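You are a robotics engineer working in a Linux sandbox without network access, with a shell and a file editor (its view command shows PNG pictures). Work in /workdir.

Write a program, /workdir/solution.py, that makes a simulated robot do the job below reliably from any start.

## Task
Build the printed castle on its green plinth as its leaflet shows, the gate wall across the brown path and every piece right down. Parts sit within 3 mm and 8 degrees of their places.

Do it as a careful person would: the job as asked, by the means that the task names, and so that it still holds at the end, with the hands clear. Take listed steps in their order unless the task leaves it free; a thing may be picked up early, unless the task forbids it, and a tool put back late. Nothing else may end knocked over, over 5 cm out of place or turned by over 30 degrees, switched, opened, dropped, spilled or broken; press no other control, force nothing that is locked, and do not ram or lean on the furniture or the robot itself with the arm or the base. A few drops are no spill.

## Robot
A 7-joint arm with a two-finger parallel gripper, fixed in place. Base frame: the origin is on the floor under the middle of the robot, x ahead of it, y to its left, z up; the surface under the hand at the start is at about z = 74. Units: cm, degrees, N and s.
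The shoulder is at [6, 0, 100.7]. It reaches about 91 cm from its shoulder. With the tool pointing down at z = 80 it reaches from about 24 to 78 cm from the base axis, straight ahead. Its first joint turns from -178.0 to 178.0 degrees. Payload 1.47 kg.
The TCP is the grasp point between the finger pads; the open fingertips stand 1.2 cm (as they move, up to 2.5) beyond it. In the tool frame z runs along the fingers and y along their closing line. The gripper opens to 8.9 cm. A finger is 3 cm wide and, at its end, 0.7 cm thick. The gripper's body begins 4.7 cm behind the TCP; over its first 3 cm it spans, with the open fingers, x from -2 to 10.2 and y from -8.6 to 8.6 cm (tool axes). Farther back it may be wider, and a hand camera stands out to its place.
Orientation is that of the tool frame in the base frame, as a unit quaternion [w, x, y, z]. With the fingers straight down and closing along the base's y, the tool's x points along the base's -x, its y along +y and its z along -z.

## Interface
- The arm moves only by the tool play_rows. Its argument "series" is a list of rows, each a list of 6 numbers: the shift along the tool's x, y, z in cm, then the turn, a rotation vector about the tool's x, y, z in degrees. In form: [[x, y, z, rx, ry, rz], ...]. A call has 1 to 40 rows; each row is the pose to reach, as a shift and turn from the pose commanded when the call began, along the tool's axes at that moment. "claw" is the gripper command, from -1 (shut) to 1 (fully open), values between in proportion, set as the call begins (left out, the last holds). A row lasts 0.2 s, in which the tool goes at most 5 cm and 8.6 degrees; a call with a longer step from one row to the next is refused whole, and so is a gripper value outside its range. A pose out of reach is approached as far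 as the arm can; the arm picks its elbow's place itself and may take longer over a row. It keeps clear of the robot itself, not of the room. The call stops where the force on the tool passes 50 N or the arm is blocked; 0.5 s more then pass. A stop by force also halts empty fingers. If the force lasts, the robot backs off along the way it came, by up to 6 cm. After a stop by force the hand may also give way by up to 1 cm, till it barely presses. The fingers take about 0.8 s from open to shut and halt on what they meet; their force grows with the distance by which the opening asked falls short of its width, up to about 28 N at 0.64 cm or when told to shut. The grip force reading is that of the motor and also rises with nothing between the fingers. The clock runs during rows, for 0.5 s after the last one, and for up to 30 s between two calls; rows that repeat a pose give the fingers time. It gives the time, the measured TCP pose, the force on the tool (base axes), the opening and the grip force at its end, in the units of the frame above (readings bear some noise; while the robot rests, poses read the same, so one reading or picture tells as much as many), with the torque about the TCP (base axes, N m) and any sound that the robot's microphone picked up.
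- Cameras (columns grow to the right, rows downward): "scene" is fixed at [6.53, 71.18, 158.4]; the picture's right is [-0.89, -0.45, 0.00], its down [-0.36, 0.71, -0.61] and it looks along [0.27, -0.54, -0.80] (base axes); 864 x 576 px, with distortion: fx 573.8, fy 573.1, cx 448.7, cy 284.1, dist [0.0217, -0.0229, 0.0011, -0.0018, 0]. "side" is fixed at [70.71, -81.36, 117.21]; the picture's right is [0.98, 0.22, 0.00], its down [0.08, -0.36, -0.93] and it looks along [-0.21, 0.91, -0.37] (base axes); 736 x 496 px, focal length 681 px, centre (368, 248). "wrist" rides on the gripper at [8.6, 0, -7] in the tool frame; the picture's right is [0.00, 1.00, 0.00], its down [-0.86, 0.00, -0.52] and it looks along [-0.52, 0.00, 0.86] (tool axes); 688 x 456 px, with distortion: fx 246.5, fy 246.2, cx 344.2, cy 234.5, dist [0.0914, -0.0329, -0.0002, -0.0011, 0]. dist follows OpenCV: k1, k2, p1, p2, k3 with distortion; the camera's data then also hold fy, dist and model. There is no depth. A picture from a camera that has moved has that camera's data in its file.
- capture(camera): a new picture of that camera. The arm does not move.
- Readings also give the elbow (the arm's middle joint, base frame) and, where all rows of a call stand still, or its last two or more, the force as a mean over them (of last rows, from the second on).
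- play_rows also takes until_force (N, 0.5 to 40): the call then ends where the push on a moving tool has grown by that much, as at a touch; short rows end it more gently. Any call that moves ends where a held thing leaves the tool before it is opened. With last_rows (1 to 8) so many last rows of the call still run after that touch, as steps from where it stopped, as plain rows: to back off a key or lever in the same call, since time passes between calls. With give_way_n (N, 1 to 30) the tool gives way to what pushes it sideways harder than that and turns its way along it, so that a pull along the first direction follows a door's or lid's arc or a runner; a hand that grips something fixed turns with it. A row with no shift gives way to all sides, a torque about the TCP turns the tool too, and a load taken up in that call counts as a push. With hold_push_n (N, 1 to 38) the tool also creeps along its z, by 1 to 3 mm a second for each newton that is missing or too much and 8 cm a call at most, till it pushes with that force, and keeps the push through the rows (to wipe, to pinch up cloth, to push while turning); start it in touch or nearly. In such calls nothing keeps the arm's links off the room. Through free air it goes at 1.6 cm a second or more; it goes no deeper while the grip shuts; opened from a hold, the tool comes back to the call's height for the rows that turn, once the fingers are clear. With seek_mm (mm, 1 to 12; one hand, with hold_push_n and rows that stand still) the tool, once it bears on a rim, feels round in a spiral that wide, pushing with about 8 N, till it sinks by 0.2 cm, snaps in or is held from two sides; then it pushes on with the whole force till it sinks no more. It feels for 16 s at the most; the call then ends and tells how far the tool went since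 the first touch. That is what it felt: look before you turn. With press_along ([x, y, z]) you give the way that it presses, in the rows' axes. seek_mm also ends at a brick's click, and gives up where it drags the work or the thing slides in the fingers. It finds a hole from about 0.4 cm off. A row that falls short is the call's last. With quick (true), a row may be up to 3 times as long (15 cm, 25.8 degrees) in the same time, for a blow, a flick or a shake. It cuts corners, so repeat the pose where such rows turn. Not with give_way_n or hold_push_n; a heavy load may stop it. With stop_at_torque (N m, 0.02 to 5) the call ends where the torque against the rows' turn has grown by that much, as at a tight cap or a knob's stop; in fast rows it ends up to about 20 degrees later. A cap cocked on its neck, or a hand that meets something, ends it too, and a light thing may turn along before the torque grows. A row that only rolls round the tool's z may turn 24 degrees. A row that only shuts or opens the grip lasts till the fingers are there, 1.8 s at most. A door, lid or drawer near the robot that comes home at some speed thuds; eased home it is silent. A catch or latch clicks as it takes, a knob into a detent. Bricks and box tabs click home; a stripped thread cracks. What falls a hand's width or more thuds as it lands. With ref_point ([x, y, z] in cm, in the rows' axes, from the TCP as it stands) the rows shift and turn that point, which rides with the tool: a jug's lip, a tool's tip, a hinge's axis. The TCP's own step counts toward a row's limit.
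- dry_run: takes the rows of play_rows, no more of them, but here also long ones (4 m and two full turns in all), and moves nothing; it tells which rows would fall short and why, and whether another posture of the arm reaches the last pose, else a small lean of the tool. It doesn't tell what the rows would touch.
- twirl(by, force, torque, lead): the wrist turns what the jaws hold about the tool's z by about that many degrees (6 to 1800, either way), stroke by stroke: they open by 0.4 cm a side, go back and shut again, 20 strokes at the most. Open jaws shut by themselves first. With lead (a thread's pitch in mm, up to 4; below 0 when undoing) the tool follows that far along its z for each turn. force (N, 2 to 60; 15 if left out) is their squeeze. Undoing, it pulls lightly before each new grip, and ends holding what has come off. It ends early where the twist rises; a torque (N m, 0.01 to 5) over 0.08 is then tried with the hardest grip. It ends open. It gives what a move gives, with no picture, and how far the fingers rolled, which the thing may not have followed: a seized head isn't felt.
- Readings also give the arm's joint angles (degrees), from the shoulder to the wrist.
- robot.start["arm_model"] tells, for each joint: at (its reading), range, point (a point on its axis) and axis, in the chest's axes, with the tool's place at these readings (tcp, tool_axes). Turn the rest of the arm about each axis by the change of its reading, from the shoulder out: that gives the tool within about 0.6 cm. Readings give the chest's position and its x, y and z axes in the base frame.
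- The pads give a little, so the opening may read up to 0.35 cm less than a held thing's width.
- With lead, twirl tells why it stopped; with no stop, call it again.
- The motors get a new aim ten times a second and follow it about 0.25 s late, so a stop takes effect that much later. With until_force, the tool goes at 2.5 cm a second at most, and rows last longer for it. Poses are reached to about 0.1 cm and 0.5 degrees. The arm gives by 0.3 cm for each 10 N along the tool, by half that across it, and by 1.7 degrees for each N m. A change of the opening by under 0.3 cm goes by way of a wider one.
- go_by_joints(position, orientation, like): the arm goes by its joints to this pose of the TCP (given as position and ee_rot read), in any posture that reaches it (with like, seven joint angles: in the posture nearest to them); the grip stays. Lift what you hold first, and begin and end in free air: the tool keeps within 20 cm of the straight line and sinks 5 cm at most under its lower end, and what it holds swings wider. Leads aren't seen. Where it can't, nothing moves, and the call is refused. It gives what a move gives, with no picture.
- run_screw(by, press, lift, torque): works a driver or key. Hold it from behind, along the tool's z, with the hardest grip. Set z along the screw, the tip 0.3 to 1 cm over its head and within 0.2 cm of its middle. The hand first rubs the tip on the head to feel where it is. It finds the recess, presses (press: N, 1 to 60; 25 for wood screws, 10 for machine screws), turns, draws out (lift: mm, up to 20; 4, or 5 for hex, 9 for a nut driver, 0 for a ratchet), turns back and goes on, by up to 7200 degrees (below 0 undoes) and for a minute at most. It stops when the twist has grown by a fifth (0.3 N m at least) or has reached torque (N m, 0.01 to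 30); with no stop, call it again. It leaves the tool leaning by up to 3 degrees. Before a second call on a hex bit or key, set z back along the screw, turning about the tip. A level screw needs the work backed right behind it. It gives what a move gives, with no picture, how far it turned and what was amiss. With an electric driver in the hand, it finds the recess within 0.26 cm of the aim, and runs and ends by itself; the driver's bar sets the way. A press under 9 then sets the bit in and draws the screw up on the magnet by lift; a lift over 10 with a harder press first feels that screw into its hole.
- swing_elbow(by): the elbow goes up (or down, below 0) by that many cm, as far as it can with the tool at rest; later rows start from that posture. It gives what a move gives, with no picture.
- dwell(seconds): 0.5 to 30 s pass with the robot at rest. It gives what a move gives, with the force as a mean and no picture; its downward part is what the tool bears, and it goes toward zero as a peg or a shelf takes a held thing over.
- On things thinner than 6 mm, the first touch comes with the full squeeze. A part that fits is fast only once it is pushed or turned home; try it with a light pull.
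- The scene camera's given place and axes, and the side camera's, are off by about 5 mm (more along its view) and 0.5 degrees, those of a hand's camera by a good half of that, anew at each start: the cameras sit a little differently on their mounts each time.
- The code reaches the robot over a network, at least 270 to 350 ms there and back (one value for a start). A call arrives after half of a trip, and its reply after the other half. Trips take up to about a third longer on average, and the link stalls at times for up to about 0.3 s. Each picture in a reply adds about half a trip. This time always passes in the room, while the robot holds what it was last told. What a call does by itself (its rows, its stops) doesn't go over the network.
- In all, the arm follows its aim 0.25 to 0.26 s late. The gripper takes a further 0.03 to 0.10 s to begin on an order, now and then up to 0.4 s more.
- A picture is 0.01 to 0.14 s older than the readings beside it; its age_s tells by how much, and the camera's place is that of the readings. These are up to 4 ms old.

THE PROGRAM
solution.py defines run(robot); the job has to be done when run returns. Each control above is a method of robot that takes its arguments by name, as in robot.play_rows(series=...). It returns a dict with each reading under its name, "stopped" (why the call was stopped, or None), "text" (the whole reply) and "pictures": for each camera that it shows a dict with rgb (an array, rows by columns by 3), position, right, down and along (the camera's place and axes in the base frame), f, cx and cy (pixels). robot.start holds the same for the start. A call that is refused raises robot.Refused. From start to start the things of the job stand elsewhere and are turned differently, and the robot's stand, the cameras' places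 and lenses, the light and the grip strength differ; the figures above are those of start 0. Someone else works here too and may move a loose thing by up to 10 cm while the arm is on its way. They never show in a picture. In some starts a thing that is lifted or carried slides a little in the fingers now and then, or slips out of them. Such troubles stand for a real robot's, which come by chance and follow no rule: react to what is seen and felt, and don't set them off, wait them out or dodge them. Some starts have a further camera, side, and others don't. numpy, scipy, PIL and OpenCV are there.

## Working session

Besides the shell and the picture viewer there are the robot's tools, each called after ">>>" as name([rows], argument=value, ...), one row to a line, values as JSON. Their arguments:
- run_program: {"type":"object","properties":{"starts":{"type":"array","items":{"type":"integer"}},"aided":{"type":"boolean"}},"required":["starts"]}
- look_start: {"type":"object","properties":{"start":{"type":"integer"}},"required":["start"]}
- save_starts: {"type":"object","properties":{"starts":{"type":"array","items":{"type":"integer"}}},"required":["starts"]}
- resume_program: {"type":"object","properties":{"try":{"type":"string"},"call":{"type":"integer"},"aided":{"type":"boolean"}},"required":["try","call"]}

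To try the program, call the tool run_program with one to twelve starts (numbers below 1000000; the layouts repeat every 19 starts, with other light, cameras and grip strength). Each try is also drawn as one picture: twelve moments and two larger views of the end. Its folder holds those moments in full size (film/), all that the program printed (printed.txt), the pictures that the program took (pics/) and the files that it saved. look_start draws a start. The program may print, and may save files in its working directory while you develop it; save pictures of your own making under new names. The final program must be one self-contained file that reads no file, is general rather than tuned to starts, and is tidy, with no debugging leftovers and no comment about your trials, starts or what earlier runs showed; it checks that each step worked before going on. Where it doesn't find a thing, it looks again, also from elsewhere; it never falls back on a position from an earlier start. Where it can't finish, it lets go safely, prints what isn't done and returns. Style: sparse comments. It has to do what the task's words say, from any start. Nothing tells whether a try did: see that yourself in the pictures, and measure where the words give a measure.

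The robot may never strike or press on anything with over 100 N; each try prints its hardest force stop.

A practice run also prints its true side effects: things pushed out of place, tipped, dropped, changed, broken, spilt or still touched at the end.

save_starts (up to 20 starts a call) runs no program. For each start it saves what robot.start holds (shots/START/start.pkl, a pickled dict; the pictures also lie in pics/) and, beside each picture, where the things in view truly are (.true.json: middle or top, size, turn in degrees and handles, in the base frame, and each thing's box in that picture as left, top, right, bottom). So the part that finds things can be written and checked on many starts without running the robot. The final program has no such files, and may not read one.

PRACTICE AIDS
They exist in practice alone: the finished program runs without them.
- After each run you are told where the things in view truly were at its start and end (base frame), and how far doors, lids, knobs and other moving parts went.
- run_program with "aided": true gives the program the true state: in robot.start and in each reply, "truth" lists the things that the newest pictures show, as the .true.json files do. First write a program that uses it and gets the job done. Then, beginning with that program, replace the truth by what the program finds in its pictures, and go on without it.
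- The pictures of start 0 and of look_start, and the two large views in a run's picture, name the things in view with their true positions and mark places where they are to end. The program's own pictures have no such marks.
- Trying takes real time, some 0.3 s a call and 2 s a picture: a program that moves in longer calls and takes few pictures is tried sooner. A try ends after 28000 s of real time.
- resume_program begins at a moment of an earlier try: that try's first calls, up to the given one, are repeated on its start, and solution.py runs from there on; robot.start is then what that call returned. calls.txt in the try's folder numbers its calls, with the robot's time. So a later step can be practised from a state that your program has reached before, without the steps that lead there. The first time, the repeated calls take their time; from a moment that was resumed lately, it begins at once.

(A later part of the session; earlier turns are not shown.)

```bash
cd /workdir && wc -l dev/src/*.py && cat dev/mk.sh && cat dev/src/a_head.py dev/src/b_parts.py
```

```text
  114 dev/src/a_head.py
  222 dev/src/b_parts.py
  286 dev/src/c_vision.py
  273 dev/src/d_search.py
  131 dev/src/d_tumbled.py
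  142 dev/src/e_arm.py
  318 dev/src/f_plan.py
  308 dev/src/g_scene.py
  322 dev/src/h_build.py
 2116 total
#!/bin/bash
cd /workdir
cat dev/src/[a-y]_*.py dev/trace.py $1 > solution.py
python3 -m py_compile solution.py && wc -l solution.py
"""Builds the printed castle on its plinth, step by step as its leaflet shows.

The hand camera finds the parts by colour and shape and measures them by fitting
their edges. Units are cm, degrees and N.
"""
import collections
import contextlib
import functools
import heapq
import itertools
from dataclasses import dataclass

import cv2
import numpy as np
from scipy import ndimage
from scipy.spatial import ConvexHull, cKDTree
from scipy.spatial.transform import Rotation

TABLE_Z = 74.0
FULL_OPENING = 8.87
UP = np.array([0.0, 0.0, 1.0])


# ---------------------------------------------------------------- geometry

def rot(vector):
    """Rotation matrix of a rotation vector in degrees."""
    return cv2.Rodrigues(np.radians(np.asarray(vector, float)))[0]


def rotvec(R):
    return Rotation.from_matrix(R).as_rotvec(degrees=True)


def angle_of(R):
    return float(np.linalg.norm(rotvec(R)))


def rot_z(angle):
    return rot([0, 0, angle])


def unit(v):
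    return v / np.maximum(np.linalg.norm(v, axis=-1, keepdims=True), 1e-12)


def swing(a, b):
    """The least rotation that takes the direction a to b."""
    axis = np.cross(a, b) + [1e-9, 0, 0]
    return rot(unit(axis) * np.degrees(np.arctan2(np.linalg.norm(axis), a @ b)))


def wrap(angle, period=360.0):
    return (angle + period / 2) % period - period / 2


def heading(v):
    return float(np.degrees(np.arctan2(v[1], v[0])))


def along(angle, length=1.0):
    return rot_z(angle)[:, 0] * length


class Pose:
    def __init__(self, R=None, t=(0, 0, 0)):
        self.R = np.eye(3) if R is None else R
        self.t = np.array(t, float)

    def __mul__(self, other):
        R = self.R @ other.R
        return Pose(1.5 * R - 0.5 * R @ R.T @ R, self.R @ other.t + self.t)  # kept orthonormal

    def __call__(self, points):
        return np.asarray(points, float) @ self.R.T + self.t

    def local(self, points):
        return (np.asarray(points, float) - self.t) @ self.R

    def inv(self):
        return Pose(self.R.T, -self.t @ self.R)

    def shifted(self, d):
        return Pose(self.R, self.t + d)

    def raised(self, dz):
        return self.shifted(UP * dz)

    def at_height(self, z):
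        return self.raised(z - self.t[2])

    @property
    def yaw(self):
        return heading(self.R[:, 0] if abs(self.R[2, 0]) < 0.8 else np.cross(self.R[:, 1], UP))

    @property
    def tilt(self):
        return float(np.degrees(np.arccos(np.clip(self.R[2, 2], -1, 1))))


def flat(x, y, z, yaw=0.0):
    return Pose(rot_z(yaw), [x, y, z])


def tool_axes(yaw, pitch=0.0):
    """Fingers down, the camera's side towards yaw; a positive pitch raises the camera."""
    return rot_z(yaw) @ np.diag([1.0, -1.0, -1.0]) @ rot([0, pitch, 0])


def tool_angles(R):
    yaw = heading(R[:, 1]) + 90
    return yaw, float(np.degrees(np.arctan2(R[:, 2] @ along(yaw), -R[2, 2])))


# ---------------------------------------------------------------- shapes

def circle(r, n=24):
    return arc(r, 0, 360 - 360 / n, n)


def arc(r, first, last, n):
    a = np.radians(np.linspace(first, last, n))
    return r * np.c_[np.cos(a), np.sin(a)]


def rect(a, b=None, x=0.0, y=0.0):
    b = a if b is None else b
    return np.array([[a, -b], [a, b], [-a, b], [-a, -b]]) + [x, y]


def turned(outline, angle):
    return outline @ rot_z(angle)[:2, :2].T


def fourfold(quarter):
    return np.vstack([turned(quarter, 90 * k) for k in range(4)])


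def loft(*levels):
    return [np.c_[outline, np.full(len(outline), z)] for outline, z in levels]


def prism(outline, bottom, top):
    return loft((outline, bottom), (outline, top))


def peg(profile, r, z, height=0.8, at=(0, 0)):
    return loft((profile(r) + at, z), (profile(r) + at, z + height - 0.15),
                (profile(r - 0.15) + at, z + height))


def socket(outline):
    return prism(outline, 0, 0.01)


class Shape:
    """A solid made of lofts, each a stack of outlines."""

    def __init__(self, lofts):
        edges, faces = [], []
        for rings in lofts:
            normals = []
            for a, b in zip(rings, rings[1:]):
                a2, b2 = np.roll(a, -1, 0), np.roll(b, -1, 0)
                normals.append(unit(np.cross(b2 - a, b - a2)))
                faces += [np.stack([a, a2, b2], 1), np.stack([a, b2, b], 1)]
                edges.append(np.stack([a, b, np.roll(normals[-1], 1, 0), normals[-1]], 1))
            axis = np.tile(unit(rings[-1].mean(0) - rings[0].mean(0)), (len(rings[0]), 1))
            for ring, below, above in zip(rings, [-axis] + normals, normals + [axis]):
                edges.append(np.stack([ring, np.roll(ring, -1, 0), below, above], 1))
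            for ring in (rings[0], rings[-1]):
                middle = np.tile(ring.mean(0), (len(ring), 1))
                faces.append(np.stack([ring, np.roll(ring, -1, 0), middle], 1))
        self.edges, self.faces = np.vstack(edges), np.vstack(faces)
        long = np.linalg.norm(self.edges[:, 0] - self.edges[:, 1], axis=1) > 1.5
        self.sharp = (self.edges[:, 2] * self.edges[:, 3]).sum(1) < np.where(long, 0.86, 0.75)
        self.corners = np.vstack([ring for rings in lofts for ring in rings])
        self.splits = np.cumsum([sum(map(len, rings)) for rings in lofts])[:-1]
        self.middle = (self.corners.min(0) + self.corners.max(0)) / 2
        self.radius = np.linalg.norm(self.corners - self.middle, axis=1).max()
        self.height = self.corners[:, 2].max()

    def skin(self):
        """Points all over the surface."""
        spacing = max(0.5, self.radius / 20)
        points = []
        for face in self.faces:
            n = int(np.linalg.norm(face - np.roll(face, 1, 0), axis=1).max() / spacing) + 1
            shares = [(i, j, n - i - j) for i in range(n + 1) for j in range(n + 1 - i)]
            points.append(np.array(shares) @ face / n)
        points = np.vstack([self.corners] + points)
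        return points[np.unique(np.round(points / spacing), axis=0, return_index=True)[1]]

    def hides(self, eye, points):
        rays = points - eye
        length = np.linalg.norm(rays, axis=1)
        near = np.linalg.norm(np.cross(self.middle - eye, rays), axis=1) < self.radius * length
        if near.any():
            a, b, c = np.moveaxis(self.faces - eye, 1, 0)
            sides = np.cross(a, b), np.cross(b, c), np.cross(c, a)
            volume = (sides[0] * c).sum(1)
            u, v, w = (rays[near] @ (side.T * np.sign(volume)) for side in sides)
            before = (u + v + w) * (1 - 0.06 / length[near, None]) > np.abs(volume)
            near[near] = ((u >= 0) & (v >= 0) & (w >= 0) & before).any(1)
        return near


@dataclass(eq=False)
class Kind:
    name: str
    colours: tuple
    period: float           # the turn after which it looks the same
    shape: Shape
    width: float = 0.0      # between the fingers
    tips: float = 0.0       # height of the fingertips over its foot
    grip_period: float = 0  # the turn between two ways to grip it; 0 if it is round
    depth: float = 0.8      # how far it goes onto its seat
    face: tuple = ()        # where the pads can bear: half the width, lowest and highest level
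    lean: float = 0.0       # the lean from which it safely drops back on its foot

    def resembles(self, other):
        return bool(set(self.colours) & set(other.colours))


CORNERS = [(7.5, 7.5), (-7.5, 7.5), (-7.5, -7.5), (7.5, -7.5)]
TOWER_OUTLINE = fourfold(np.vstack([[[1.55, -0.34], [1.55, 0.34]], arc(2.2, 8.9, 81.1, 6)]))

PLINTH = Kind(
    "plinth", ("green",), 90,
    Shape([prism(fourfold(arc(2, 0, 90, 7) + 8.6), 0, 1.6), peg(rect, 1.2, 1.6, 1.0)]
          + [peg(rect, 0.9, 1.6, 1.0, at) for at in CORNERS]))
TOWER = Kind(
    "tower", ("grey", "white"), 90,
    Shape([prism(TOWER_OUTLINE, 0, 7), peg(circle, 1.0, 7), socket(rect(1.0))]),
    width=4.4, tips=3.2, depth=1.0, face=(0, 0, 7), lean=14)
WALL = Kind(
    "wall", ("grey", "white", "brown"), 180,
    Shape([prism(rect(5.24, 0.7), 0, 4.4)]
          + [prism(rect(0.31, 0.28, x), 0, 4.4) for x in (-5.55, 5.55)]
          + [prism(rect(0.5, 0.7, x), 4.4, 5.2) for x in (-4, -2, 0, 2, 4)]),
    width=1.4, tips=2.0, grip_period=180, depth=7.0, face=(5.2, 0, 4.4))
KEEP = Kind(
    "keep", ("grey", "white"), 90,
    Shape([prism(rect(2.6), 0, 6.6), peg(rect, 1.0, 6.6), socket(rect(1.3))]),
    width=5.2, tips=3.5, grip_period=90, depth=1.0, face=(2.6, 0, 6.6), lean=20)
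BATTLEMENT = Kind(
    "battlement", ("white", "cream"), 45,
    Shape([loft((circle(2.2), 0), (circle(2.7), 0.65), (circle(2.7), 1.5)),
           peg(circle, 0.8, 1.5), socket(circle(1.1))]
          + [prism(turned(rect(0.19, 0.49, 2.46), 45 * k), 1.5, 2.2) for k in range(8)]),
    width=5.4, tips=0.35, face=(0, 0.65, 1.5), lean=76)
TURRET = Kind(
    "turret", ("blue",), 90,
    Shape([loft((circle(1.8), 0), (circle(1.8), 2.4), (circle(0.12), 6)), socket(circle(0.9))]),
    width=3.6, tips=1.05, face=(0, 0, 2.4), lean=24)
STOREY = Kind(
    "storey", ("cream", "white", "timber"), 90,
    Shape([prism(rect(2.3), 0, 3.8), peg(rect, 0.8, 3.8), socket(rect(1.1))]),
    width=4.6, tips=0.8, grip_period=90, face=(2.3, 0, 3.8), lean=32)
ROOF = Kind(
    "roof", ("red",), 90,
    Shape([loft((rect(2.6), 0), (rect(2.6), 1.1), (rect(0.8), 4)),
           peg(circle, 0.35, 4, 0.85), socket(rect(0.9))]),
    width=5.2, tips=0.2, grip_period=90, depth=0.85, face=(2.6, 0, 1.1), lean=45)
FLAG = Kind(
    "flag", ("yellow",), 360,
    Shape([prism(circle(0.75), 0, 1.6), prism(circle(0.2, 12), 1.6, 4.9),
           [np.array([[0.2, y, 3.35], [0.2, y, 4.65], [2.2, y, 4.0]]) for y in (-0.07, 0.07)]]),
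    width=1.5, tips=0.3, grip_period=180, depth=0.85, face=(0, 0, 1.6), lean=10)
SHEET = fourfold(np.c_[np.ones(6), np.arange(-1, 1, 1 / 3)]) * [21, 15] + [0, 15]
LEAFLET = Kind("leaflet", ("white", "grey", "cream"), 360, Shape(
    [[Pose(rot([60, 0, 0]), [0, 0, 0.6])(ring) for ring in prism(SHEET, -0.1, 0)]]))
LEAFLET_FOOT = Kind("leaflet", LEAFLET.colours, 180, Shape([prism(rect(21, 2.5), 0, 1)]))


@dataclass(eq=False)
class Part:
    kind: Kind
    pose: Pose
    door: float = 0.0  # evidence that a wall is the gate wall

    @property
    def middle(self):
        return self.pose(self.kind.shape.middle)

    @property
    def skin(self):
        return self.pose(self.kind.shape.skin)

    @property
    def levels(self):
        """The heights of its lowest and highest point."""
        heights = self.pose(self.kind.shape.corners)[:, 2]
        return heights.min(), heights.max()

    @property
    def standing(self):
        return self.pose.tilt < 1 and abs(self.pose.t[2] - TABLE_Z) < 0.1

    def turned(self, R):
        """Its pose after a turn about its middle."""
        return Pose(R @ self.pose.R, self.middle + R @ (self.pose.t - self.middle))

    def hides(self, eye, points):
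        return self.kind.shape.hides(self.pose.local(eye), self.pose.local(points))


def finger_reach(opening):
    """How far the fingertips stand beyond the TCP."""
    return np.sqrt(5.5 ** 2 - (opening / 2 - 0.89) ** 2) - 3.0


def hand_boxes(opening, inner=None):
    """The hand as boxes (low and high corner, tool frame); inner extends the fingers inwards."""
    y, z = opening / 2, finger_reach(opening)
    y0, z0 = (y, z) if inner is None else (inner / 2, finger_reach(inner))
    finger = np.array([[[-1.5, y0, z - 1.25], [1.5, y + 0.7, z0]],
                       [[-1.5, y0, z - 4.0], [1.5, y + 1.35, z0 - 1.25]],
                       [[-1.6, y + 0.2, z - 5.4], [1.6, y + 2.0, z - 3.9]],
                       [[-1.6, y, z - 7.0], [1.6, y + 3.3, z - 4.9]],
                       [[-1.9, y, z - 10.0], [1.9, min(y + 5, 8.6), z - 6.3]]])
    body = [[[-2.2, -5.2, -8], [2.2, 5.2, -4.7]], [[-3.8, -5.2, -16], [3.8, 5.2, -7]],
            [[-6.2, -3, -12], [-3, 3, -8]], [[7.2, -1.6, -10], [10.8, 1.6, -6.3]],
            [[3, -1.6, -14], [9.5, 1.6, -9]], [[-5, -5, -30], [5, 5, -16]]]
    return np.concatenate([finger, np.sort(finger * [1, -1, 1], axis=1), body])


def fingers(opening, tool):
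    """What the hand camera sees of the hand, a little enlarged."""
    lofts = []
    for low, high in hand_boxes(opening)[:11] + [[-0.1] * 3, [0.1] * 3]:
        lofts.append(prism(rect(*(high - low)[:2] / 2, *(high + low)[:2] / 2), low[2], high[2]))
    return Part(Kind("hand", (), 360, Shape(lofts)), tool)
```

```bash
cd /workdir && cat dev/src/e_arm.py dev/src/f_plan.py
```

```text
# ---------------------------------------------------------------- arm

class Trouble(Exception):
    """A step did not go as planned."""


class Slip(Trouble):
    """The held part has left the fingers."""


class Kinematics:
    """The arm's joints in the posture with the elbow up."""

    def __init__(self, start):
        model = start["arm_model"]
        chest = Pose(np.array(start["chest axes"], float).T, start["chest position"])
        self.at = np.array(model["at"], float)
        self.range = np.array(model["range"], float) + [9, -9]
        self.range[3] = 34, self.range[3, 1] + 4  # neither stretched nor folded right up
        self.range[5, 0] = 8  # the wrist never straightens
        self.points = chest(model["point"])
        self.axes = np.array(model["axis"], float) @ chest.R.T
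        self.axes /= np.linalg.norm(self.axes, axis=1)[:, None]
        self.tool = chest * Pose(np.array(model["tool_axes"], float).T, model["tcp"])
        self.shoulder = self.points[0]

    def forward(self, q):
        R, t, points, axes = np.eye(3), np.zeros(3), [], []
        for point, axis, turn in zip(self.points, self.axes, q - self.at):
            points.append(R @ point + t)
            axes.append(R @ axis)
            step = rot(axis * turn)
            t = t + R @ (point - step @ point)
            R = R @ step
        return Pose(R, t) * self.tool, np.array(points), np.array(axes)

    def azimuth(self, point):
        return heading(point - self.shoulder)

    def solve(self, goal, seed=None):
        """Joint angles for a tool pose, with a margin to all limits, or None."""
        if seed is None:
            az = self.azimuth(goal.t - 24 * goal.R[:, 2])
            seed = [az, 10, 0, 100, 0, 70, wrap(az - tool_angles(goal.R)[0])]
        q = np.array(seed, float)
        free = [0, 1, 3, 4, 5, 6]
        for _ in range(25):
            pose, points, axes = self.forward(q)
            error = np.r_[goal.t - pose.t, 30 * cv2.Rodrigues(goal.R @ pose.R.T)[0].ravel()]
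            if np.linalg.norm(error) < 0.1:
                return q if ((q > self.range[:, 0]) & (q < self.range[:, 1])).all() else None
            J = np.vstack([np.cross(axes, pose.t - points).T, 30 * axes.T])[:, free]
            step = np.degrees(np.linalg.solve(J.T @ J + np.eye(6), J.T @ error))
            q[free] += step * min(1.0, 30 / np.abs(step).max())
        return None


class Arm:
    def __init__(self, robot):
        self.robot = robot
        self.kin = Kinematics(robot.start)
        self.holding = 0.0  # the opening at which the fingers took hold
        self.read(robot.start)

    def read(self, reply):
        w, x, y, z = reply["ee_rot"]
        self.pose = Pose(Rotation.from_quat([x, y, z, w]).as_matrix(), reply["position"])
        self.joints = np.array(reply["joint angles"], float)
        self.opening = reply["opening"]
        self.force = np.array(reply["contact_force"], float)
        self.stopped = reply["stopped"]
        self.reply = reply

    def play(self, poses, opening=None, **options):
        """Runs through tool poses, one a row; returns why it stopped, or None."""
        if opening is not None:
            options["claw"] = float(np.clip(2 * opening / FULL_OPENING - 1, -1, 1))
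        poses = list(poses)
        while poses:
            back = self.pose.inv()
            rows = []
            for pose in poses[:40]:
                step = back * pose
                turn = rotvec(step.R)
                if np.linalg.norm(turn) > 160:
                    break
                rows.append([float(v) for v in (*step.t, *turn)])
            goal, poses = poses[len(rows) - 1], poses[len(rows):]
            try:
                self.read(self.robot.play_rows(series=rows, **options))
            except self.robot.Refused as why:
                raise Trouble(f"a move was refused ({why})") from why
            trace("play", len(rows), goal.t, self.pose.t - goal.t, options, self.reply)
            options.pop("claw", None)
            if self.holding and (self.opening < self.holding / 2
                                 or "left the tool" in (self.stopped or "")):
                self.holding = 0.0
                raise Slip("a part slipped out of the fingers")
            if self.stopped:
                return self.stopped
            miss = goal.inv() * self.pose
            if np.linalg.norm(miss.t) > 1.5 or angle_of(miss.R) > 5:
                return "fell short"
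        return None

    def line(self, start, goal, step):
        turn = rotvec(goal.R @ start.R.T)
        count = int(max(1, np.ceil(np.linalg.norm(goal.t - start.t) / step),
                        np.ceil(np.linalg.norm(turn) / 7.8)))
        return [Pose(rot(turn * s) @ start.R, start.t + (goal.t - start.t) * s)
                for s in np.arange(1, count + 1) / count]

    def move(self, *goals, step=4.5, settle=1, **options):
        poses = [self.pose]
        for goal in goals:
            poses += self.line(poses[-1], goal, step)
        return self.play(poses[1:] + poses[-1:] * settle, **options)

    def glide(self, goal, step=2.2, **options):
        """A straight move that keeps close to its line, but yields to what pushes it sideways."""
        return self.move(goal, step=step, settle=0, give_way_n=1, **options)

    def grip(self, opening, rows=3):
        return self.play([self.pose] * rows, opening)

    def jump(self, goal):
        """Goes by the joints to a pose in free air, into the elbow-up posture."""
        q = self.kin.solve(goal)
        if q is None:
            return False
        x, y, z, w = Rotation.from_matrix(goal.R).as_quat()
        try:
            self.read(self.robot.go_by_joints(
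                position=[float(v) for v in goal.t], orientation=[float(v) for v in (w, x, y, z)],
                like=[float(v) for v in q]))
        except self.robot.Refused as why:
            trace("refused", why)
            return False
        trace("jump", goal.t, q, self.reply)
        return np.abs(self.joints - q).max() < 45


# ---------------------------------------------------------------- planning

TRAVEL_Z = TABLE_Z + 10.0  # clear of any loose part
RISE_Z = TABLE_Z + 14.0    # how high the hand must be able to rise over a grasp
RELEASE = 1.2  # how far the fingers open to let go


@dataclass(eq=False)
class Slot:
    """A place in the castle, in the plinth's frame; the path runs along -y."""
    kind: Kind
    pose: Pose
    gate: bool = False
    part: Part = None

    @property
    def name(self):
        return "gate wall" if self.gate else self.kind.name


def leaflet_steps():
    return ([Slot(TOWER, flat(x, y, 1.6)) for x, y in CORNERS]
            + [Slot(WALL, flat(*at)) for at in ((0, 7.5, 1.6), (-7.5, 0, 1.6, 90), (7.5, 0, 1.6, 90))]
            + [Slot(WALL, flat(0, -7.5, 1.6), gate=True), Slot(KEEP, flat(0, 0, 1.6))]
            + [Slot(BATTLEMENT, flat(x, y, 8.6)) for x, y in CORNERS]
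            + [Slot(TURRET, flat(x, y, 10.1)) for x, y in CORNERS]
            + [Slot(STOREY, flat(0, 0, 8.2)), Slot(ROOF, flat(0, 0, 12)), Slot(FLAG, flat(0, 0, 16))])


@dataclass(eq=False)
class Grasp:
    tool: Pose      # in the part's frame, as the hand comes down
    held: Pose      # the same once the fingers have shut and squared the part up
    width: float
    opening: float
    cost: float
    skew: float = 0.0  # how far askew the part may stay, held by its corners

    def way_in(self, part):
        """The steepest direction from which the fingers pass the part's sides."""
        axis = part.pose.R @ self.held.R[:, 1]
        return unit(UP - axis * axis[2])


@dataclass(eq=False)
class Move:
    """A way to set a part down elsewhere; the poses are those over the origin."""
    grasp: Grasp
    cost: float
    left: int = 0          # moves still needed after it to make the part stand
    released: Pose = Pose()
    settled: Pose = Pose()


def grip_pose(kind, yaw, pitch, tips, shift=0.0):
    R = tool_axes(yaw, pitch)
    pad = np.array([shift, 0, tips - 1.2 * R[2, 2] + 1.5 * abs(R[2, 0])])
    return Pose(R, pad - (finger_reach(kind.width) - 1.2) * R[:, 2])


def grip_yaws(kind):
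    if kind in (BATTLEMENT, TURRET):  # gripped on a facet, they don't roll between the pads
        return np.arange(11.25, 360, 22.5)
    return np.arange(0, 360, kind.grip_period or 15)


@functools.cache
def building_grasps(kind):
    """Grasps with which a part can go straight into the castle."""
    grasps = []
    for yaw, pitch, (gap, cost) in itertools.product(
            grip_yaws(kind), (0, -10, 10, -20, 20), ((2.2, 0), (1.2, 0.4))):
        tool = grip_pose(kind, yaw, pitch, kind.tips)
        grasps.append(Grasp(tool, tool, kind.width, kind.width + gap, cost + abs(pitch) / 8))
    return grasps


@functools.cache
def fetching_moves(kind):
    """Moves, also with leaning, skewed, high and narrow grasps, that bring a standing part nearer."""
    moves = []
    skews = (0, -15, 15, -30, 30) if kind.grip_period else (0,)
    rolls = (0, -15, 15, -30, 30) if kind is WALL else (0,)
    shifts = (0, -3, 3) if kind is WALL else (0,)
    for yaw, pitch, skew, roll, shift, high, narrow in itertools.product(
            grip_yaws(kind), range(-40, 60, 10), skews, rolls, shifts, (0, 1), (0, 1)):
        tips = 0.8 * kind.face[2] - 0.5 if high else kind.tips + abs(roll) / 30
        held = grip_pose(kind, yaw, pitch, tips, shift)
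        pivot = Pose(None, [shift, -np.sign(roll) * kind.width / 2, 0])
        tool = pivot * Pose(rot_z(skew) @ rot([roll, 0, 0])) * pivot.inv() * held
        opening = min(kind.width + (0.85 if narrow else 1.8) + abs(skew) / 14 + abs(roll) / 6, FULL_OPENING)
        cost = abs(pitch) / 25 + abs(skew) / 12 + abs(roll) / 10 + abs(shift) / 3 + high + 1.5 * narrow
        moves.append(Move(Grasp(tool, held, kind.width, opening, cost, abs(skew) * (kind is not WALL)), cost))
    return moves


def pinches(kind, up):
    """Ways to close on a part: axes with y across it, its width, and points midway between the pads."""
    half, low, high = kind.face
    shares = np.indices((11, 11)).reshape(2, -1) / 10
    face = np.c_[half * (2 * shares[0] - 1), 0 * shares[0], low + (high - low) * shares[1]]
    spins = np.arange(0, 360, kind.grip_period) if half else heading(up) + np.arange(0, 360, 30)
    ways = [(rot_z(spin), kind.width, face @ rot_z(spin).T) for spin in spins]
    if kind is WALL:
        face = np.c_[9 * shares[0] - 4.5, 1.4 * shares[1] - 0.7, 0 * shares[0] + 2.6]
        ways += [(rot([side, 0, 0]), 5.2, face) for side in (90, -90)]
    return [way for way in ways if abs(way[0][:, 1] @ up) < 0.72]


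def fingerings(R, width, face):
    """Grasps with the tool's axes R that cover enough of a face."""
    middle = face.mean(0)
    x, _, z = ((face - middle) @ R).T
    for dx, dz in itertools.product(np.arange(-6, 7) * min(0.8, 0.3 + np.ptp(x) / 10),
                                    np.arange(z.min() + 0.35, z.max() + 2, 0.25 + np.ptp(z) / 25)):
        margin = np.minimum(np.minimum(1.5 - abs(x - dx), dz - z), 3.4 - (dz - z))
        if margin.max() > 0.33:
            lever = np.hypot(x[margin > 0].mean(), z[margin > 0].mean())
            spread = np.hypot(x[margin > 0].std(), z[margin > 0].std())
            tool = Pose(R, middle + R @ [dx, 0, dz - finger_reach(width)])
            cost = 8 * max(0, 1 - margin.max()) ** 2 + lever * (0.15 + 0.25 / (spread + 0.2))
            yield Grasp(tool, tool, width, width + 1.8, cost)


def landings(kind, grasp, targets):
    """Moves that turn a gripped part about the closing line till a target direction points up."""
    boxes = hand_boxes(grasp.width + RELEASE, grasp.width)

    def lying(pitch):
        part = Part(kind, Pose(tool_axes(0, pitch) @ grasp.held.R.T))
        return part.pose.shifted(-np.r_[part.middle[:2], part.levels[0]])

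    for left, target in targets:
        x, _, z = target @ grasp.held.R
        level = np.degrees(np.arctan2(x, -z))
        leans = np.linspace(0, kind.lean, 1 + int(kind.lean / 7)) if left == 0 else [0]
        for lean in leans:
            pitch = level - np.sign(level) * lean
            if -56 < pitch < 71 and lean <= abs(level):
                released = lying(pitch)
                tool = released * grasp.held
                drop = max(0, 0.15 - lowest(tool, boxes))
                if drop <= 0.9 * (kind is FLAG) and lowest(tool, boxes[8:]) > 0.8:
                    cost = abs(pitch / 45) ** 3 + 3 * (lean / (kind.lean + 1)) ** 2 + 3 * drop
                    yield Move(grasp, grasp.cost + cost + 8 * left, left, released.raised(drop), lying(level))


@functools.cache
def righting_moves(kind, up):
    """Moves that bring a fallen part nearer to standing; up is the vertical in its own frame."""
    up, moves = unit(np.array(up)), []
    lie = Part(kind, Pose(swing(up, UP)))
    for axes, width, face in pinches(kind, up):
        side, across = axes[:, 0], axes[:, 1]
        down = unit(across * (across @ up) - up)
        targets = [(2, -down)] + [(0, UP)] * int(abs(across[2]) < 0.5)
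        targets += [(1, side), (1, -side)] * (kind not in (BATTLEMENT, ROOF))
        boxes = hand_boxes(width + 1.8, width)
        for pitch in range(-50, 66, 8):
            R = np.c_[np.cross(across, down), across, down] @ rot([0, pitch, 0])
            for grasp in fingerings(R, width, face):
                tool = lie.pose * grasp.tool
                if lowest(tool, boxes) > lie.levels[0] + 0.13:
                    grasp.cost += abs(pitch / 45) ** 3 + 4 * abs(across @ up)
                    moves += landings(kind, grasp, targets)
    return moves


def moves_for(part):
    if part.standing:
        return fetching_moves(part.kind)
    return righting_moves(part.kind, tuple(np.round(part.pose.R[2], 2)))


def box_gap(tool, boxes, points):
    """The least distance of points from boxes that ride with the tool."""
    local = tool.local(points)
    local = local[((local > boxes[:, 0].min(0) - 3) & (local < boxes[:, 1].max(0) + 3)).all(1), None]
    if not len(local):
        return 3.0
    outside = np.maximum(boxes[:, 0] - local, local - boxes[:, 1]).clip(0)
    return min(3.0, float(np.sqrt((outside ** 2).sum(2).min())))


def lowest(tool, boxes):
    up = tool.R[2]
    return tool.t[2] + np.minimum(boxes[:, 0] * up, boxes[:, 1] * up).sum(1).min()


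def skins(parts):
    return np.vstack([part.skin for part in parts] + [np.zeros((0, 3))])


def crowding(gap, least):
    return np.inf if gap < least else 3 * max(0.0, 1.2 - gap) + 0.1 * (3 - gap)


def cheapest(items, *stages):
    """Yields (cost, *item), cheap ones first; each stage adds a cost and runs only when needed."""
    heap = [(cost + 0.3 * len(stages), n, 0, item) for n, (cost, item) in enumerate(items)]
    heapq.heapify(heap)
    while heap:
        cost, n, stage, item = heapq.heappop(heap)
        if stage == len(stages):
            yield cost, *item
        else:
            cost += stages[stage](*item) - 0.3
            if cost < np.inf:
                heapq.heappush(heap, (cost, n, stage + 1, item))


class Planner:
    """Chooses grasps and ways that the arm reaches and that touch nothing."""

    def __init__(self, kin):
        self.kin = kin
        self.tall = np.zeros((0, 3))
        self.clutter = np.zeros((0, 3))
        self.peaks = []     # the tops of what stands higher than a loose part
        self.failures = []  # tool poses at which a grasp went wrong

    def reaches(self, tool, seed=None):
        if np.linalg.norm(tool.t - 24 * tool.R[:, 2] - self.kin.shoulder) > 78:
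            return None
        q = self.kin.solve(tool, seed)
        if q is not None and len(self.tall):
            joints = self.kin.forward(q)[1]
            forearm = np.linspace(joints[3], joints[5], 8)
            if np.linalg.norm(forearm[:, None] - self.tall, axis=2).min() < 8:
                return None
        return q

    def strain(self, tool, top):
        """What it costs the arm to work at a pose and to rise from it to the height top."""
        q = self.reaches(tool)
        if q is None or self.reaches(tool.at_height(max(top, tool.t[2] + 3)), q) is None:
            return np.inf
        return (q[6] / 170) ** 4 + abs(q[6]) / 400 + max(0, 45 - q[3]) / 8 + max(0, q[3] - 160) / 8

    def pick_cost(self, part, grasp, points):
        tool = part.pose * grasp.tool
        boxes = hand_boxes(grasp.opening, grasp.width)
        if lowest(tool, boxes) < TABLE_Z + 0.1 or lowest(tool, boxes[[4, 9, 11, 12, 13]]) < TABLE_Z + 0.8:
            return np.inf
        cost = 0
        for height in (0, 2, 4.5) if not part.standing else (0,):
            cost = max(cost, crowding(box_gap(tool.shifted(grasp.way_in(part) * height), boxes, points),
                                      0.3 if part.standing else 0.15))
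            if cost == np.inf:
                return cost
        if box_gap(tool, hand_boxes(grasp.opening), part.skin) < 0.3:
            return np.inf
        cost += 2 * max(0, 0.8 - box_gap(tool, boxes, self.clutter))
        cost += 3 * sum(np.linalg.norm(tool.t - failure.t) < 2.5 and angle_of(tool.R @ failure.R.T) < 20
                        for failure in self.failures)
        return cost + self.strain(tool, RISE_Z)

    def place_cost(self, tool, width, points):
        boxes = hand_boxes(min(width + RELEASE, FULL_OPENING), width)
        cost = crowding(box_gap(tool, boxes, points), 0.1)
        return cost if cost == np.inf else cost + self.strain(tool, max(tool.t[2] + 8, TABLE_Z + 16))

    def polar(self, tool):
        yaw, pitch = tool_angles(tool.R)
        azimuth = self.kin.azimuth(tool.t)
        radius = np.linalg.norm((tool.t - self.kin.shoulder)[:2])
        return np.r_[azimuth, radius, tool.t[2], wrap(yaw - azimuth), pitch,
                     rotvec(tool_axes(yaw, pitch).T @ tool.R)]

    def from_polar(self, azimuth, radius, z, yaw, pitch, *rest):
        return Pose(tool_axes(azimuth + yaw, pitch) @ rot(rest or (0, 0, 0)),
                    self.kin.shoulder * [1, 1, 0] + along(azimuth, radius) + UP * z)

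    def lifted(self, tool, boxes):
        """The pose raised, if need be, over the loose parts and the castle."""
        floor = max([TRAVEL_Z] + [np.interp(np.linalg.norm((tool.t - peak)[:2]), (21, 31),
                                            (peak[2] + 2.5, TRAVEL_Z)) for peak in self.peaks])
        return tool.raised(max(0, floor - lowest(tool, boxes)))

    def climb(self, tool, boxes):
        """Poses straight up till all is cleared; where the arm would be stretched, the tool leans back."""
        axis = along(self.kin.azimuth(tool.t) - 90)
        for lean in range(0, 31, 6) if self.polar(tool)[1] > 55 else ():
            top = self.lifted(Pose(rot(axis * lean) @ tool.R, tool.t), boxes)
            if self.reaches(top) is not None:
                return [tool.at_height(np.clip(RISE_Z, tool.t[2], top.t[2]))] * bool(lean) + [top]
        return [self.lifted(tool, boxes)]

    def route(self, start, goal, boxes):
        """Poses from start to goal, round the robot and over everything; None if there is no way."""
        a, b = self.polar(start), self.polar(goal)
        length = np.linalg.norm([np.radians(b[0] - a[0]) * max(a[1], b[1]), *(b - a)[1:3]])
        turn = np.linalg.norm([b[0] + b[3] - a[0] - a[3], *(b - a)[4:]])
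        for pull, rise in ((0, 0), (0.3, 0), (0.6, 0), (1, 0), (1, 8), (1, 16)):
            count = int(max(length / 3.8, turn / 7.2, 9 * bool(pull))) + 1
            poses, q = [], None
            for share in np.arange(1, count) / count:
                point, bow = a + (b - a) * share, min(1, 3 * share, 3 - 3 * share)
                point[[1, 4]] += pull * bow * ((46, 0) - point[[1, 4]])
                pose = self.lifted(self.from_polar(*point), boxes).raised(rise * bow)
                q = self.reaches(pose, q)
                if q is None or box_gap(pose, boxes, self.tall) < 0.3 + 1.7 * bow:
                    break
                poses.append(pose)
            else:
                return poses + [goal]
        return None

    def lookout(self, point, turn, distance, steep=0):
        """A pose from which the hand camera looks at a point, or None."""
        boxes = hand_boxes(FULL_OPENING)
        pitches = sorted((0, 15, -15, 30, -30, 45), key=lambda pitch: abs(pitch - steep))
        for pitch, further in itertools.product(pitches, (0, 6)):
            R = tool_axes(self.kin.azimuth(point) + turn, pitch)
            tool = self.lifted(Pose(R, point - R @ HAND_CAMERA(UP * (distance + further))), boxes)
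            if self.strain(tool, 0) < 2 and box_gap(tool, boxes, self.tall) > 2.5:
                return tool
        return None
```

```bash
cd /workdir && cat dev/src/h_build.py
```

```text
# ---------------------------------------------------------------- building

# Where a part that doesn't go down is tried next, in the plinth's frame.
NUDGES = [(0, 0), (0, 0), (0.2, 0), (-0.1, 0.17), (-0.1, -0.17), (-0.28, 0), (0.14, 0.24), (0.14, -0.24)]


class Builder(Scene):
    def __init__(self, robot):
        super().__init__(robot)
        self.doubts = []   # points round which things may not be as they were
        self.checked = []  # parts known not to get hemmed in

    def points_near(self, point, apart=None, things=None):
        points = skins(thing for thing in things or self.things if thing is not apart)
        return points[np.linalg.norm(points - point, axis=1) < 36]

    def seating(self, slot, held, points):
        """The cheapest of a part's equal poses in its slot, as (cost, pose in the plinth's frame)."""
        places = [slot.pose * Pose(rot_z(angle)) for angle in np.arange(0, 360, slot.kind.period)]
        return min(((self.planner.place_cost(self.plinth.pose * place * held, slot.kind.width, points), place)
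                    for place in places), key=lambda option: option[0])

    def direct_grasp(self, slot, parts, apart=None):
        """The best part and grasp with which to fill a slot at one go, or None."""
        near = {part: self.points_near(part.middle, apart or part) for part in parts}
        at_seat = {part: self.points_near(self.plinth.pose(slot.pose.t), apart or part) for part in parts}
        items = [(grasp.cost + np.linalg.norm(part.middle - self.plinth.middle) / 8, (part, grasp))
                 for part in parts for grasp in building_grasps(slot.kind)]
        return next(cheapest(items, lambda part, grasp: self.planner.pick_cost(part, grasp, near[part]),
                             lambda part, grasp: self.seating(slot, grasp.held, at_seat[part])[0]), None)

    def choices(self, slot):
        parts = sorted((part for part in self.loose if part.kind is slot.kind), key=lambda part: part.door)
        if slot.kind is WALL and any(other.gate and not other.part for other in self.slots):
            return parts[-1:] if slot.gate else parts[:-1]
        return parts

    def pick(self, part, grasp):
        arm, name = self.arm, part.kind.name
        tool, way = part.pose * grasp.tool, grasp.way_in(part)
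        clear = way * (part.levels[1] + 2.5 - lowest(tool, hand_boxes(grasp.opening, grasp.width)))
        self.planner.failures.append(tool)
        self.travel(tool.shifted(clear), grasp.opening)
        self.doubts.append(part.middle)
        if not self.confirm(part, [self.look()]):
            self.loose.remove(part)
            raise Trouble(f"the {name} wasn't where it had been")
        tool = part.pose * grasp.tool
        if np.linalg.norm((tool.t + clear - arm.pose.t)[:2]) > 0.3:
            arm.move(tool.shifted(clear))
        if arm.move(tool, until_force=5):
            arm.move(arm.pose.shifted(clear))
            raise Trouble(f"the fingers didn't get round the {name}")
        self.confirm(part, [self.look()])
        trace("miss", (part.pose * grasp.tool).local(arm.pose.t))
        before = arm.pose.inv() * part.pose
        arm.grip(0.0)
        if not -0.6 < arm.opening - grasp.width < 0.4 + grasp.width * np.radians(grasp.skew):
            arm.grip(grasp.opening)
            arm.move(arm.pose.shifted(clear))
            raise Trouble(f"the fingers didn't get hold of the {name}")
        self.planner.failures.pop()
        self.loose.remove(part)
        self.held, arm.holding = part, arm.opening
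        self.in_hand = grasp.held.inv().shifted((before.t - grasp.tool.inv().t) * [1, 0, 1])
        view = self.look()
        if grasp.skew:
            scan(part, [view], [], 0.3, grasp.skew)
        frame = Pose(rot_z(tool_angles(view.tool.R)[0]), part.middle)
        spin = 0 if part.kind is TURRET else 3
        motion, edges, _ = fit([part], [view], self.things, (0.2, 0.05, 0.02, 0.3, 0.3, spin), frame, (3, 3) + FINE)
        trace("gripped", edges, (view.tool.inv() * part.pose).t - self.in_hand.t, rotvec(motion.R))
        if edges > 0.5:
            self.in_hand = view.tool.inv() * part.pose
        self.doubts.pop()

    def release(self):
        self.held, self.arm.holding = None, 0.0
        self.arm.grip(min(self.arm.opening + RELEASE, FULL_OPENING))

    def lower(self, goal):
        """Lowers the held part till it bears, pushing harder if it halts early; True if it went right down."""
        arm = self.arm
        for force in (4, 8, 12):
            if not arm.glide(goal.raised(-0.1 - 0.03 * force), until_force=force) and arm.force[2] < 2.5:
                arm.glide(goal.raised(-1.2), step=0.15, until_force=force)
            trace("push", force, arm.pose.t - goal.t, arm.force)
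            if arm.pose.t[2] < goal.t[2] + 0.15:
                break
        return arm.pose.t[2] < goal.t[2] + 0.35

    def seat(self, slot):
        arm, part, kind = self.arm, self.held, slot.kind
        _, place = self.seating(slot, self.in_hand.inv(), self.points_near(self.plinth.pose(slot.pose.t)))
        support = max((other for other in self.castle
                       if np.linalg.norm((other.pose.t - self.plinth.pose(place.t))[:2]) < 1),
                      key=lambda other: other.levels[1], default=None)

        def goal():
            return self.plinth.pose * place * self.in_hand.inv()

        def lined_up(views):
            if not (self.measure_held(views[-1]) and self.measure_castle(views, support)):
                raise Trouble(f"the {slot.name} can't be lined up with its seat")
            error = (self.plinth.pose * place).inv() * part.pose
            trace("error", error.t, rotvec(error.R))
            return np.hypot(*error.t[:2]) < 0.08 and angle_of(error.R) < 1.0

        self.note_peaks()
        self.travel(self.planner.lifted(goal().raised(kind.depth + 2.5), self.load()))
        self.doubts.append(self.plinth.pose.t)
        above = self.look()
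        lined_up([above])
        for nudge in NUDGES:
            for _ in range(4):
                arm.glide(goal().raised(kind.depth + 0.4))
                if lined_up([above, self.look()]):
                    break
            shift = self.plinth.pose.R[:, :2] @ nudge
            if any(nudge):
                arm.glide(arm.pose.shifted(shift))
            if self.lower(goal().shifted(shift)):
                break
            trace("NOTE stuck", slot.name, nudge)
            arm.glide(arm.pose.at_height(goal().t[2] + kind.depth + 0.4), step=0.6)
        else:
            raise Trouble(f"the {slot.name} doesn't go down")
        trace("seated", slot.name, self.plinth.pose.local((arm.pose * self.in_hand).t) - place.t, arm.force @ self.plinth.pose.R)
        part.pose, slot.part = self.plinth.pose * place, part
        self.release()
        arm.move(arm.pose.raised(0.5), arm.pose.raised(kind.depth + 4))
        if self.stays(part, [self.look()]):
            self.doubts.pop()
        else:
            trace("NOTE doubt", slot.name)

    def set_downs(self, part, move):
        """Places (as turns about the vertical and shifts) with room for a move, best first."""
        planner = self.planner
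        points = skins(thing for thing in self.things if thing is not part)
        room = cKDTree(points[:, :2]).query(self.spots[:, :2])[0] - part.kind.shape.radius
        radius = np.linalg.norm((self.spots - planner.kin.shoulder)[:, :2], axis=1)
        costs = abs(radius - 50) / 6 - np.minimum(room, 7) + np.linalg.norm(self.spots - part.pose.t, axis=1) / 30
        costs[room < 1] = np.inf
        items = []
        while len(items) < 200 and costs.min() < np.inf:
            spot = self.spots[costs.argmin()]
            items += [(costs.min(), (flat(*spot, yaw),)) for yaw in range(0, 360, 20)]
            costs[np.linalg.norm(self.spots - spot, axis=1) < 5] = np.inf
        tool = move.released * move.grasp.held
        return cheapest(items, lambda place: planner.place_cost(place * tool, move.grasp.width, points))

    def put_down(self, pose, settled):
        arm, part = self.arm, self.held
        self.travel((pose * self.in_hand.inv()).raised(2))
        self.measure_held(self.look())
        arm.move((pose * self.in_hand.inv()).raised(0.6))
        if not arm.move((pose * self.in_hand.inv()).raised(-1.2), until_force=2.5):
            self.spots = self.spots[np.linalg.norm((self.spots - pose.t)[:, :2], axis=1) > 8]
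            raise Trouble(f"the {part.kind.name} didn't come down on the bench")
        part.pose = settled
        self.loose.append(part)
        self.doubts.append(part.middle)
        self.release()

    def options(self, parts, things=None, apart=None):
        """Moves for which the hand can grip one of the parts, best first."""
        near = {part: self.points_near(part.middle, apart or part, things) for part in parts}
        pick_cost = functools.cache(lambda part, grasp: self.planner.pick_cost(part, grasp, near[part]))
        return cheapest([(move.cost, (part, move)) for part in parts for move in moves_for(part)],
                        lambda part, move: pick_cost(part, move.grasp))

    def leads_on(self, part, move, place):
        """Whether the next step could be taken with a part after a move."""
        then = Part(part.kind, place * move.settled)
        if move.left == 0:
            slot = next(slot for slot in self.slots if slot.kind is part.kind and not slot.part)
            return self.direct_grasp(slot, [then], part)
        return any(later.left < move.left
                   for _, _, later in itertools.islice(self.options([then], apart=part), 1))

    def shift(self, parts):
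        """Sets one of the parts down where, and how, it is better to work with; False if it can't."""
        tried, fallback = collections.Counter(), None
        for _, part, move in itertools.islice(self.options(parts), 3000):
            sort = part, move.left, round(tool_angles((move.released * move.grasp.held).R)[1] / 15)
            tried[sort] += 1
            if tried[sort] <= 2:
                for _, place in itertools.islice(self.set_downs(part, move), 12):
                    if self.leads_on(part, move, place):
                        return self.carry_out(part, move, place)
                    fallback = fallback or (part, move, place)
            if len(tried) > 8:
                break
        return bool(fallback) and self.carry_out(*fallback)

    def carry_out(self, part, move, place):
        trace("NOTE move", part.kind.name, part.pose, move.left, move.cost, tool_angles((part.pose * move.grasp.tool).R), tool_angles((place * move.released * move.grasp.held).R), place * move.released)
        standing = part.standing
        self.pick(part, move.grasp)
        self.put_down(place * move.released, place * move.settled)
        if standing:
            self.doubts.pop()
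        return True

    def set_aside(self):
        """Puts the held part on a free spot of the bench."""
        part = Part(self.held.kind, self.arm.pose * self.in_hand)
        part.pose = Pose(swing(part.pose.R[:, 2], UP) @ part.pose.R if part.pose.tilt < 35 else part.pose.R)
        rest = part.pose.shifted(-np.r_[part.middle[:2], part.levels[0]])
        grasp = Grasp(self.in_hand.inv(), self.in_hand.inv(), self.arm.opening, self.arm.opening, 0)
        for _, place in self.set_downs(self.held, Move(grasp, 0, 0, rest, rest)):
            return self.put_down(place * rest, place * rest)
        raise Trouble("there is no room on the bench")

    def hemmed_in(self, part):
        """Whether the growing castle would put a loose part out of reach."""
        if np.linalg.norm(part.middle - self.plinth.middle) > 32:
            return False
        index = max(n for n, slot in enumerate(self.slots) if slot.kind is part.kind)
        coming = [Part(slot.kind, self.plinth.pose * slot.pose) for slot in self.slots[:index]]
        now, later = (next(self.options([part], [self.plinth, *self.fixed, *more]), [np.inf])[0]
                      for more in (self.castle, coming))
        return later > max(now + 2, 4.5)

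    def make_way(self):
        """Moves a loose part that would get hemmed in; False if there is none."""
        for part in [part for part in self.loose if part not in self.checked]:
            moved = self.hemmed_in(part) and self.shift([part])
            self.checked.append(part)
            if moved:
                return True
        return False

    def free(self, parts):
        """Moves one of the parts or, failing that, a neighbour that is in the way."""
        if self.shift(parts):
            return
        for other in sorted(self.loose, key=lambda other: np.linalg.norm(other.middle - parts[0].middle))[:4]:
            rest = [thing for thing in self.things if thing is not other]
            if other not in parts and any(self.options(parts, rest)) and self.shift([other]):
                return
        raise Trouble(f"the {parts[0].kind.name} can't be gripped")

    def fill(self, slot):
        plan = self.direct_grasp(slot, self.choices(slot))
        if not plan:
            return self.free(self.choices(slot))
        cost, part, grasp = plan
        trace("STEP", slot.name, cost, part.pose, tool_angles(grasp.held.R), grasp.opening)
        self.pick(part, grasp)
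        self.seat(slot)

    def step(self):
        """Does what comes next; True once the castle stands and has been looked over."""
        slot = next((slot for slot in self.slots if not slot.part), None)
        if not len(self.bench):
            self.survey()
        elif self.held:
            self.set_aside()
        elif abs(self.arm.joints[2]) > 60:
            self.travel(self.parking())
            self.straighten()
        elif self.doubts or self.missing():
            point = self.doubts[-1] if self.doubts else self.plinth.pose.t
            self.doubts = [other for other in self.doubts if np.linalg.norm((other - point)[:2]) > 12]
            self.look_over(np.r_[point[:2], TABLE_Z + 2])
            if self.missing():
                raise Trouble(f"the {next(iter(self.missing())).name} isn't to be seen")
        elif fallen := [part for part in self.loose if not part.standing]:
            self.free(fallen)
        elif slot:
            if not self.make_way():
                self.fill(slot)
        else:
            self.look_over(self.plinth.pose.t)
            return all(slot.part for slot in self.slots)
        return False

    def build(self):
        most, idle = 0, 0
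        while idle < 30:
            dump(self)
            try:
                if self.step():
                    return
            except Slip:
                trace("TROUBLE slip", self.held.kind.name, self.arm.pose * self.in_hand)
                print(f"The {self.held.kind.name} has slipped out of the fingers.")
                self.doubts.append(self.arm.pose.t)
                self.held = None
            except Trouble as trouble:
                trace("TROUBLE", trouble)
                print(f"Setback: {trouble}.")
                idle += 3
            placed = len(self.castle)
            most, idle = max(most, placed), 0 if placed > most else idle + 1

    def withdraw(self):
        """Sets down what the hand holds and takes the hand away."""
        if self.held:
            with contextlib.suppress(Trouble):
                self.set_aside()
        if self.held:
            with contextlib.suppress(Trouble):
                self.arm.move(self.arm.pose.at_height(TABLE_Z + 2), until_force=2.5)
            self.release()
        try:
            self.travel(self.parking())
        except Trouble:
            self.arm.move(self.arm.pose.at_height(PARKING_Z))


def run(robot):
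    builder = Builder(robot)
    restore(builder)
    try:
        builder.build()
    finally:
        builder.withdraw()
    left = [slot.name for slot in builder.slots if not slot.part]
    print("Not in place: " + ", ".join(left) + "." if left else "The castle stands.")
```

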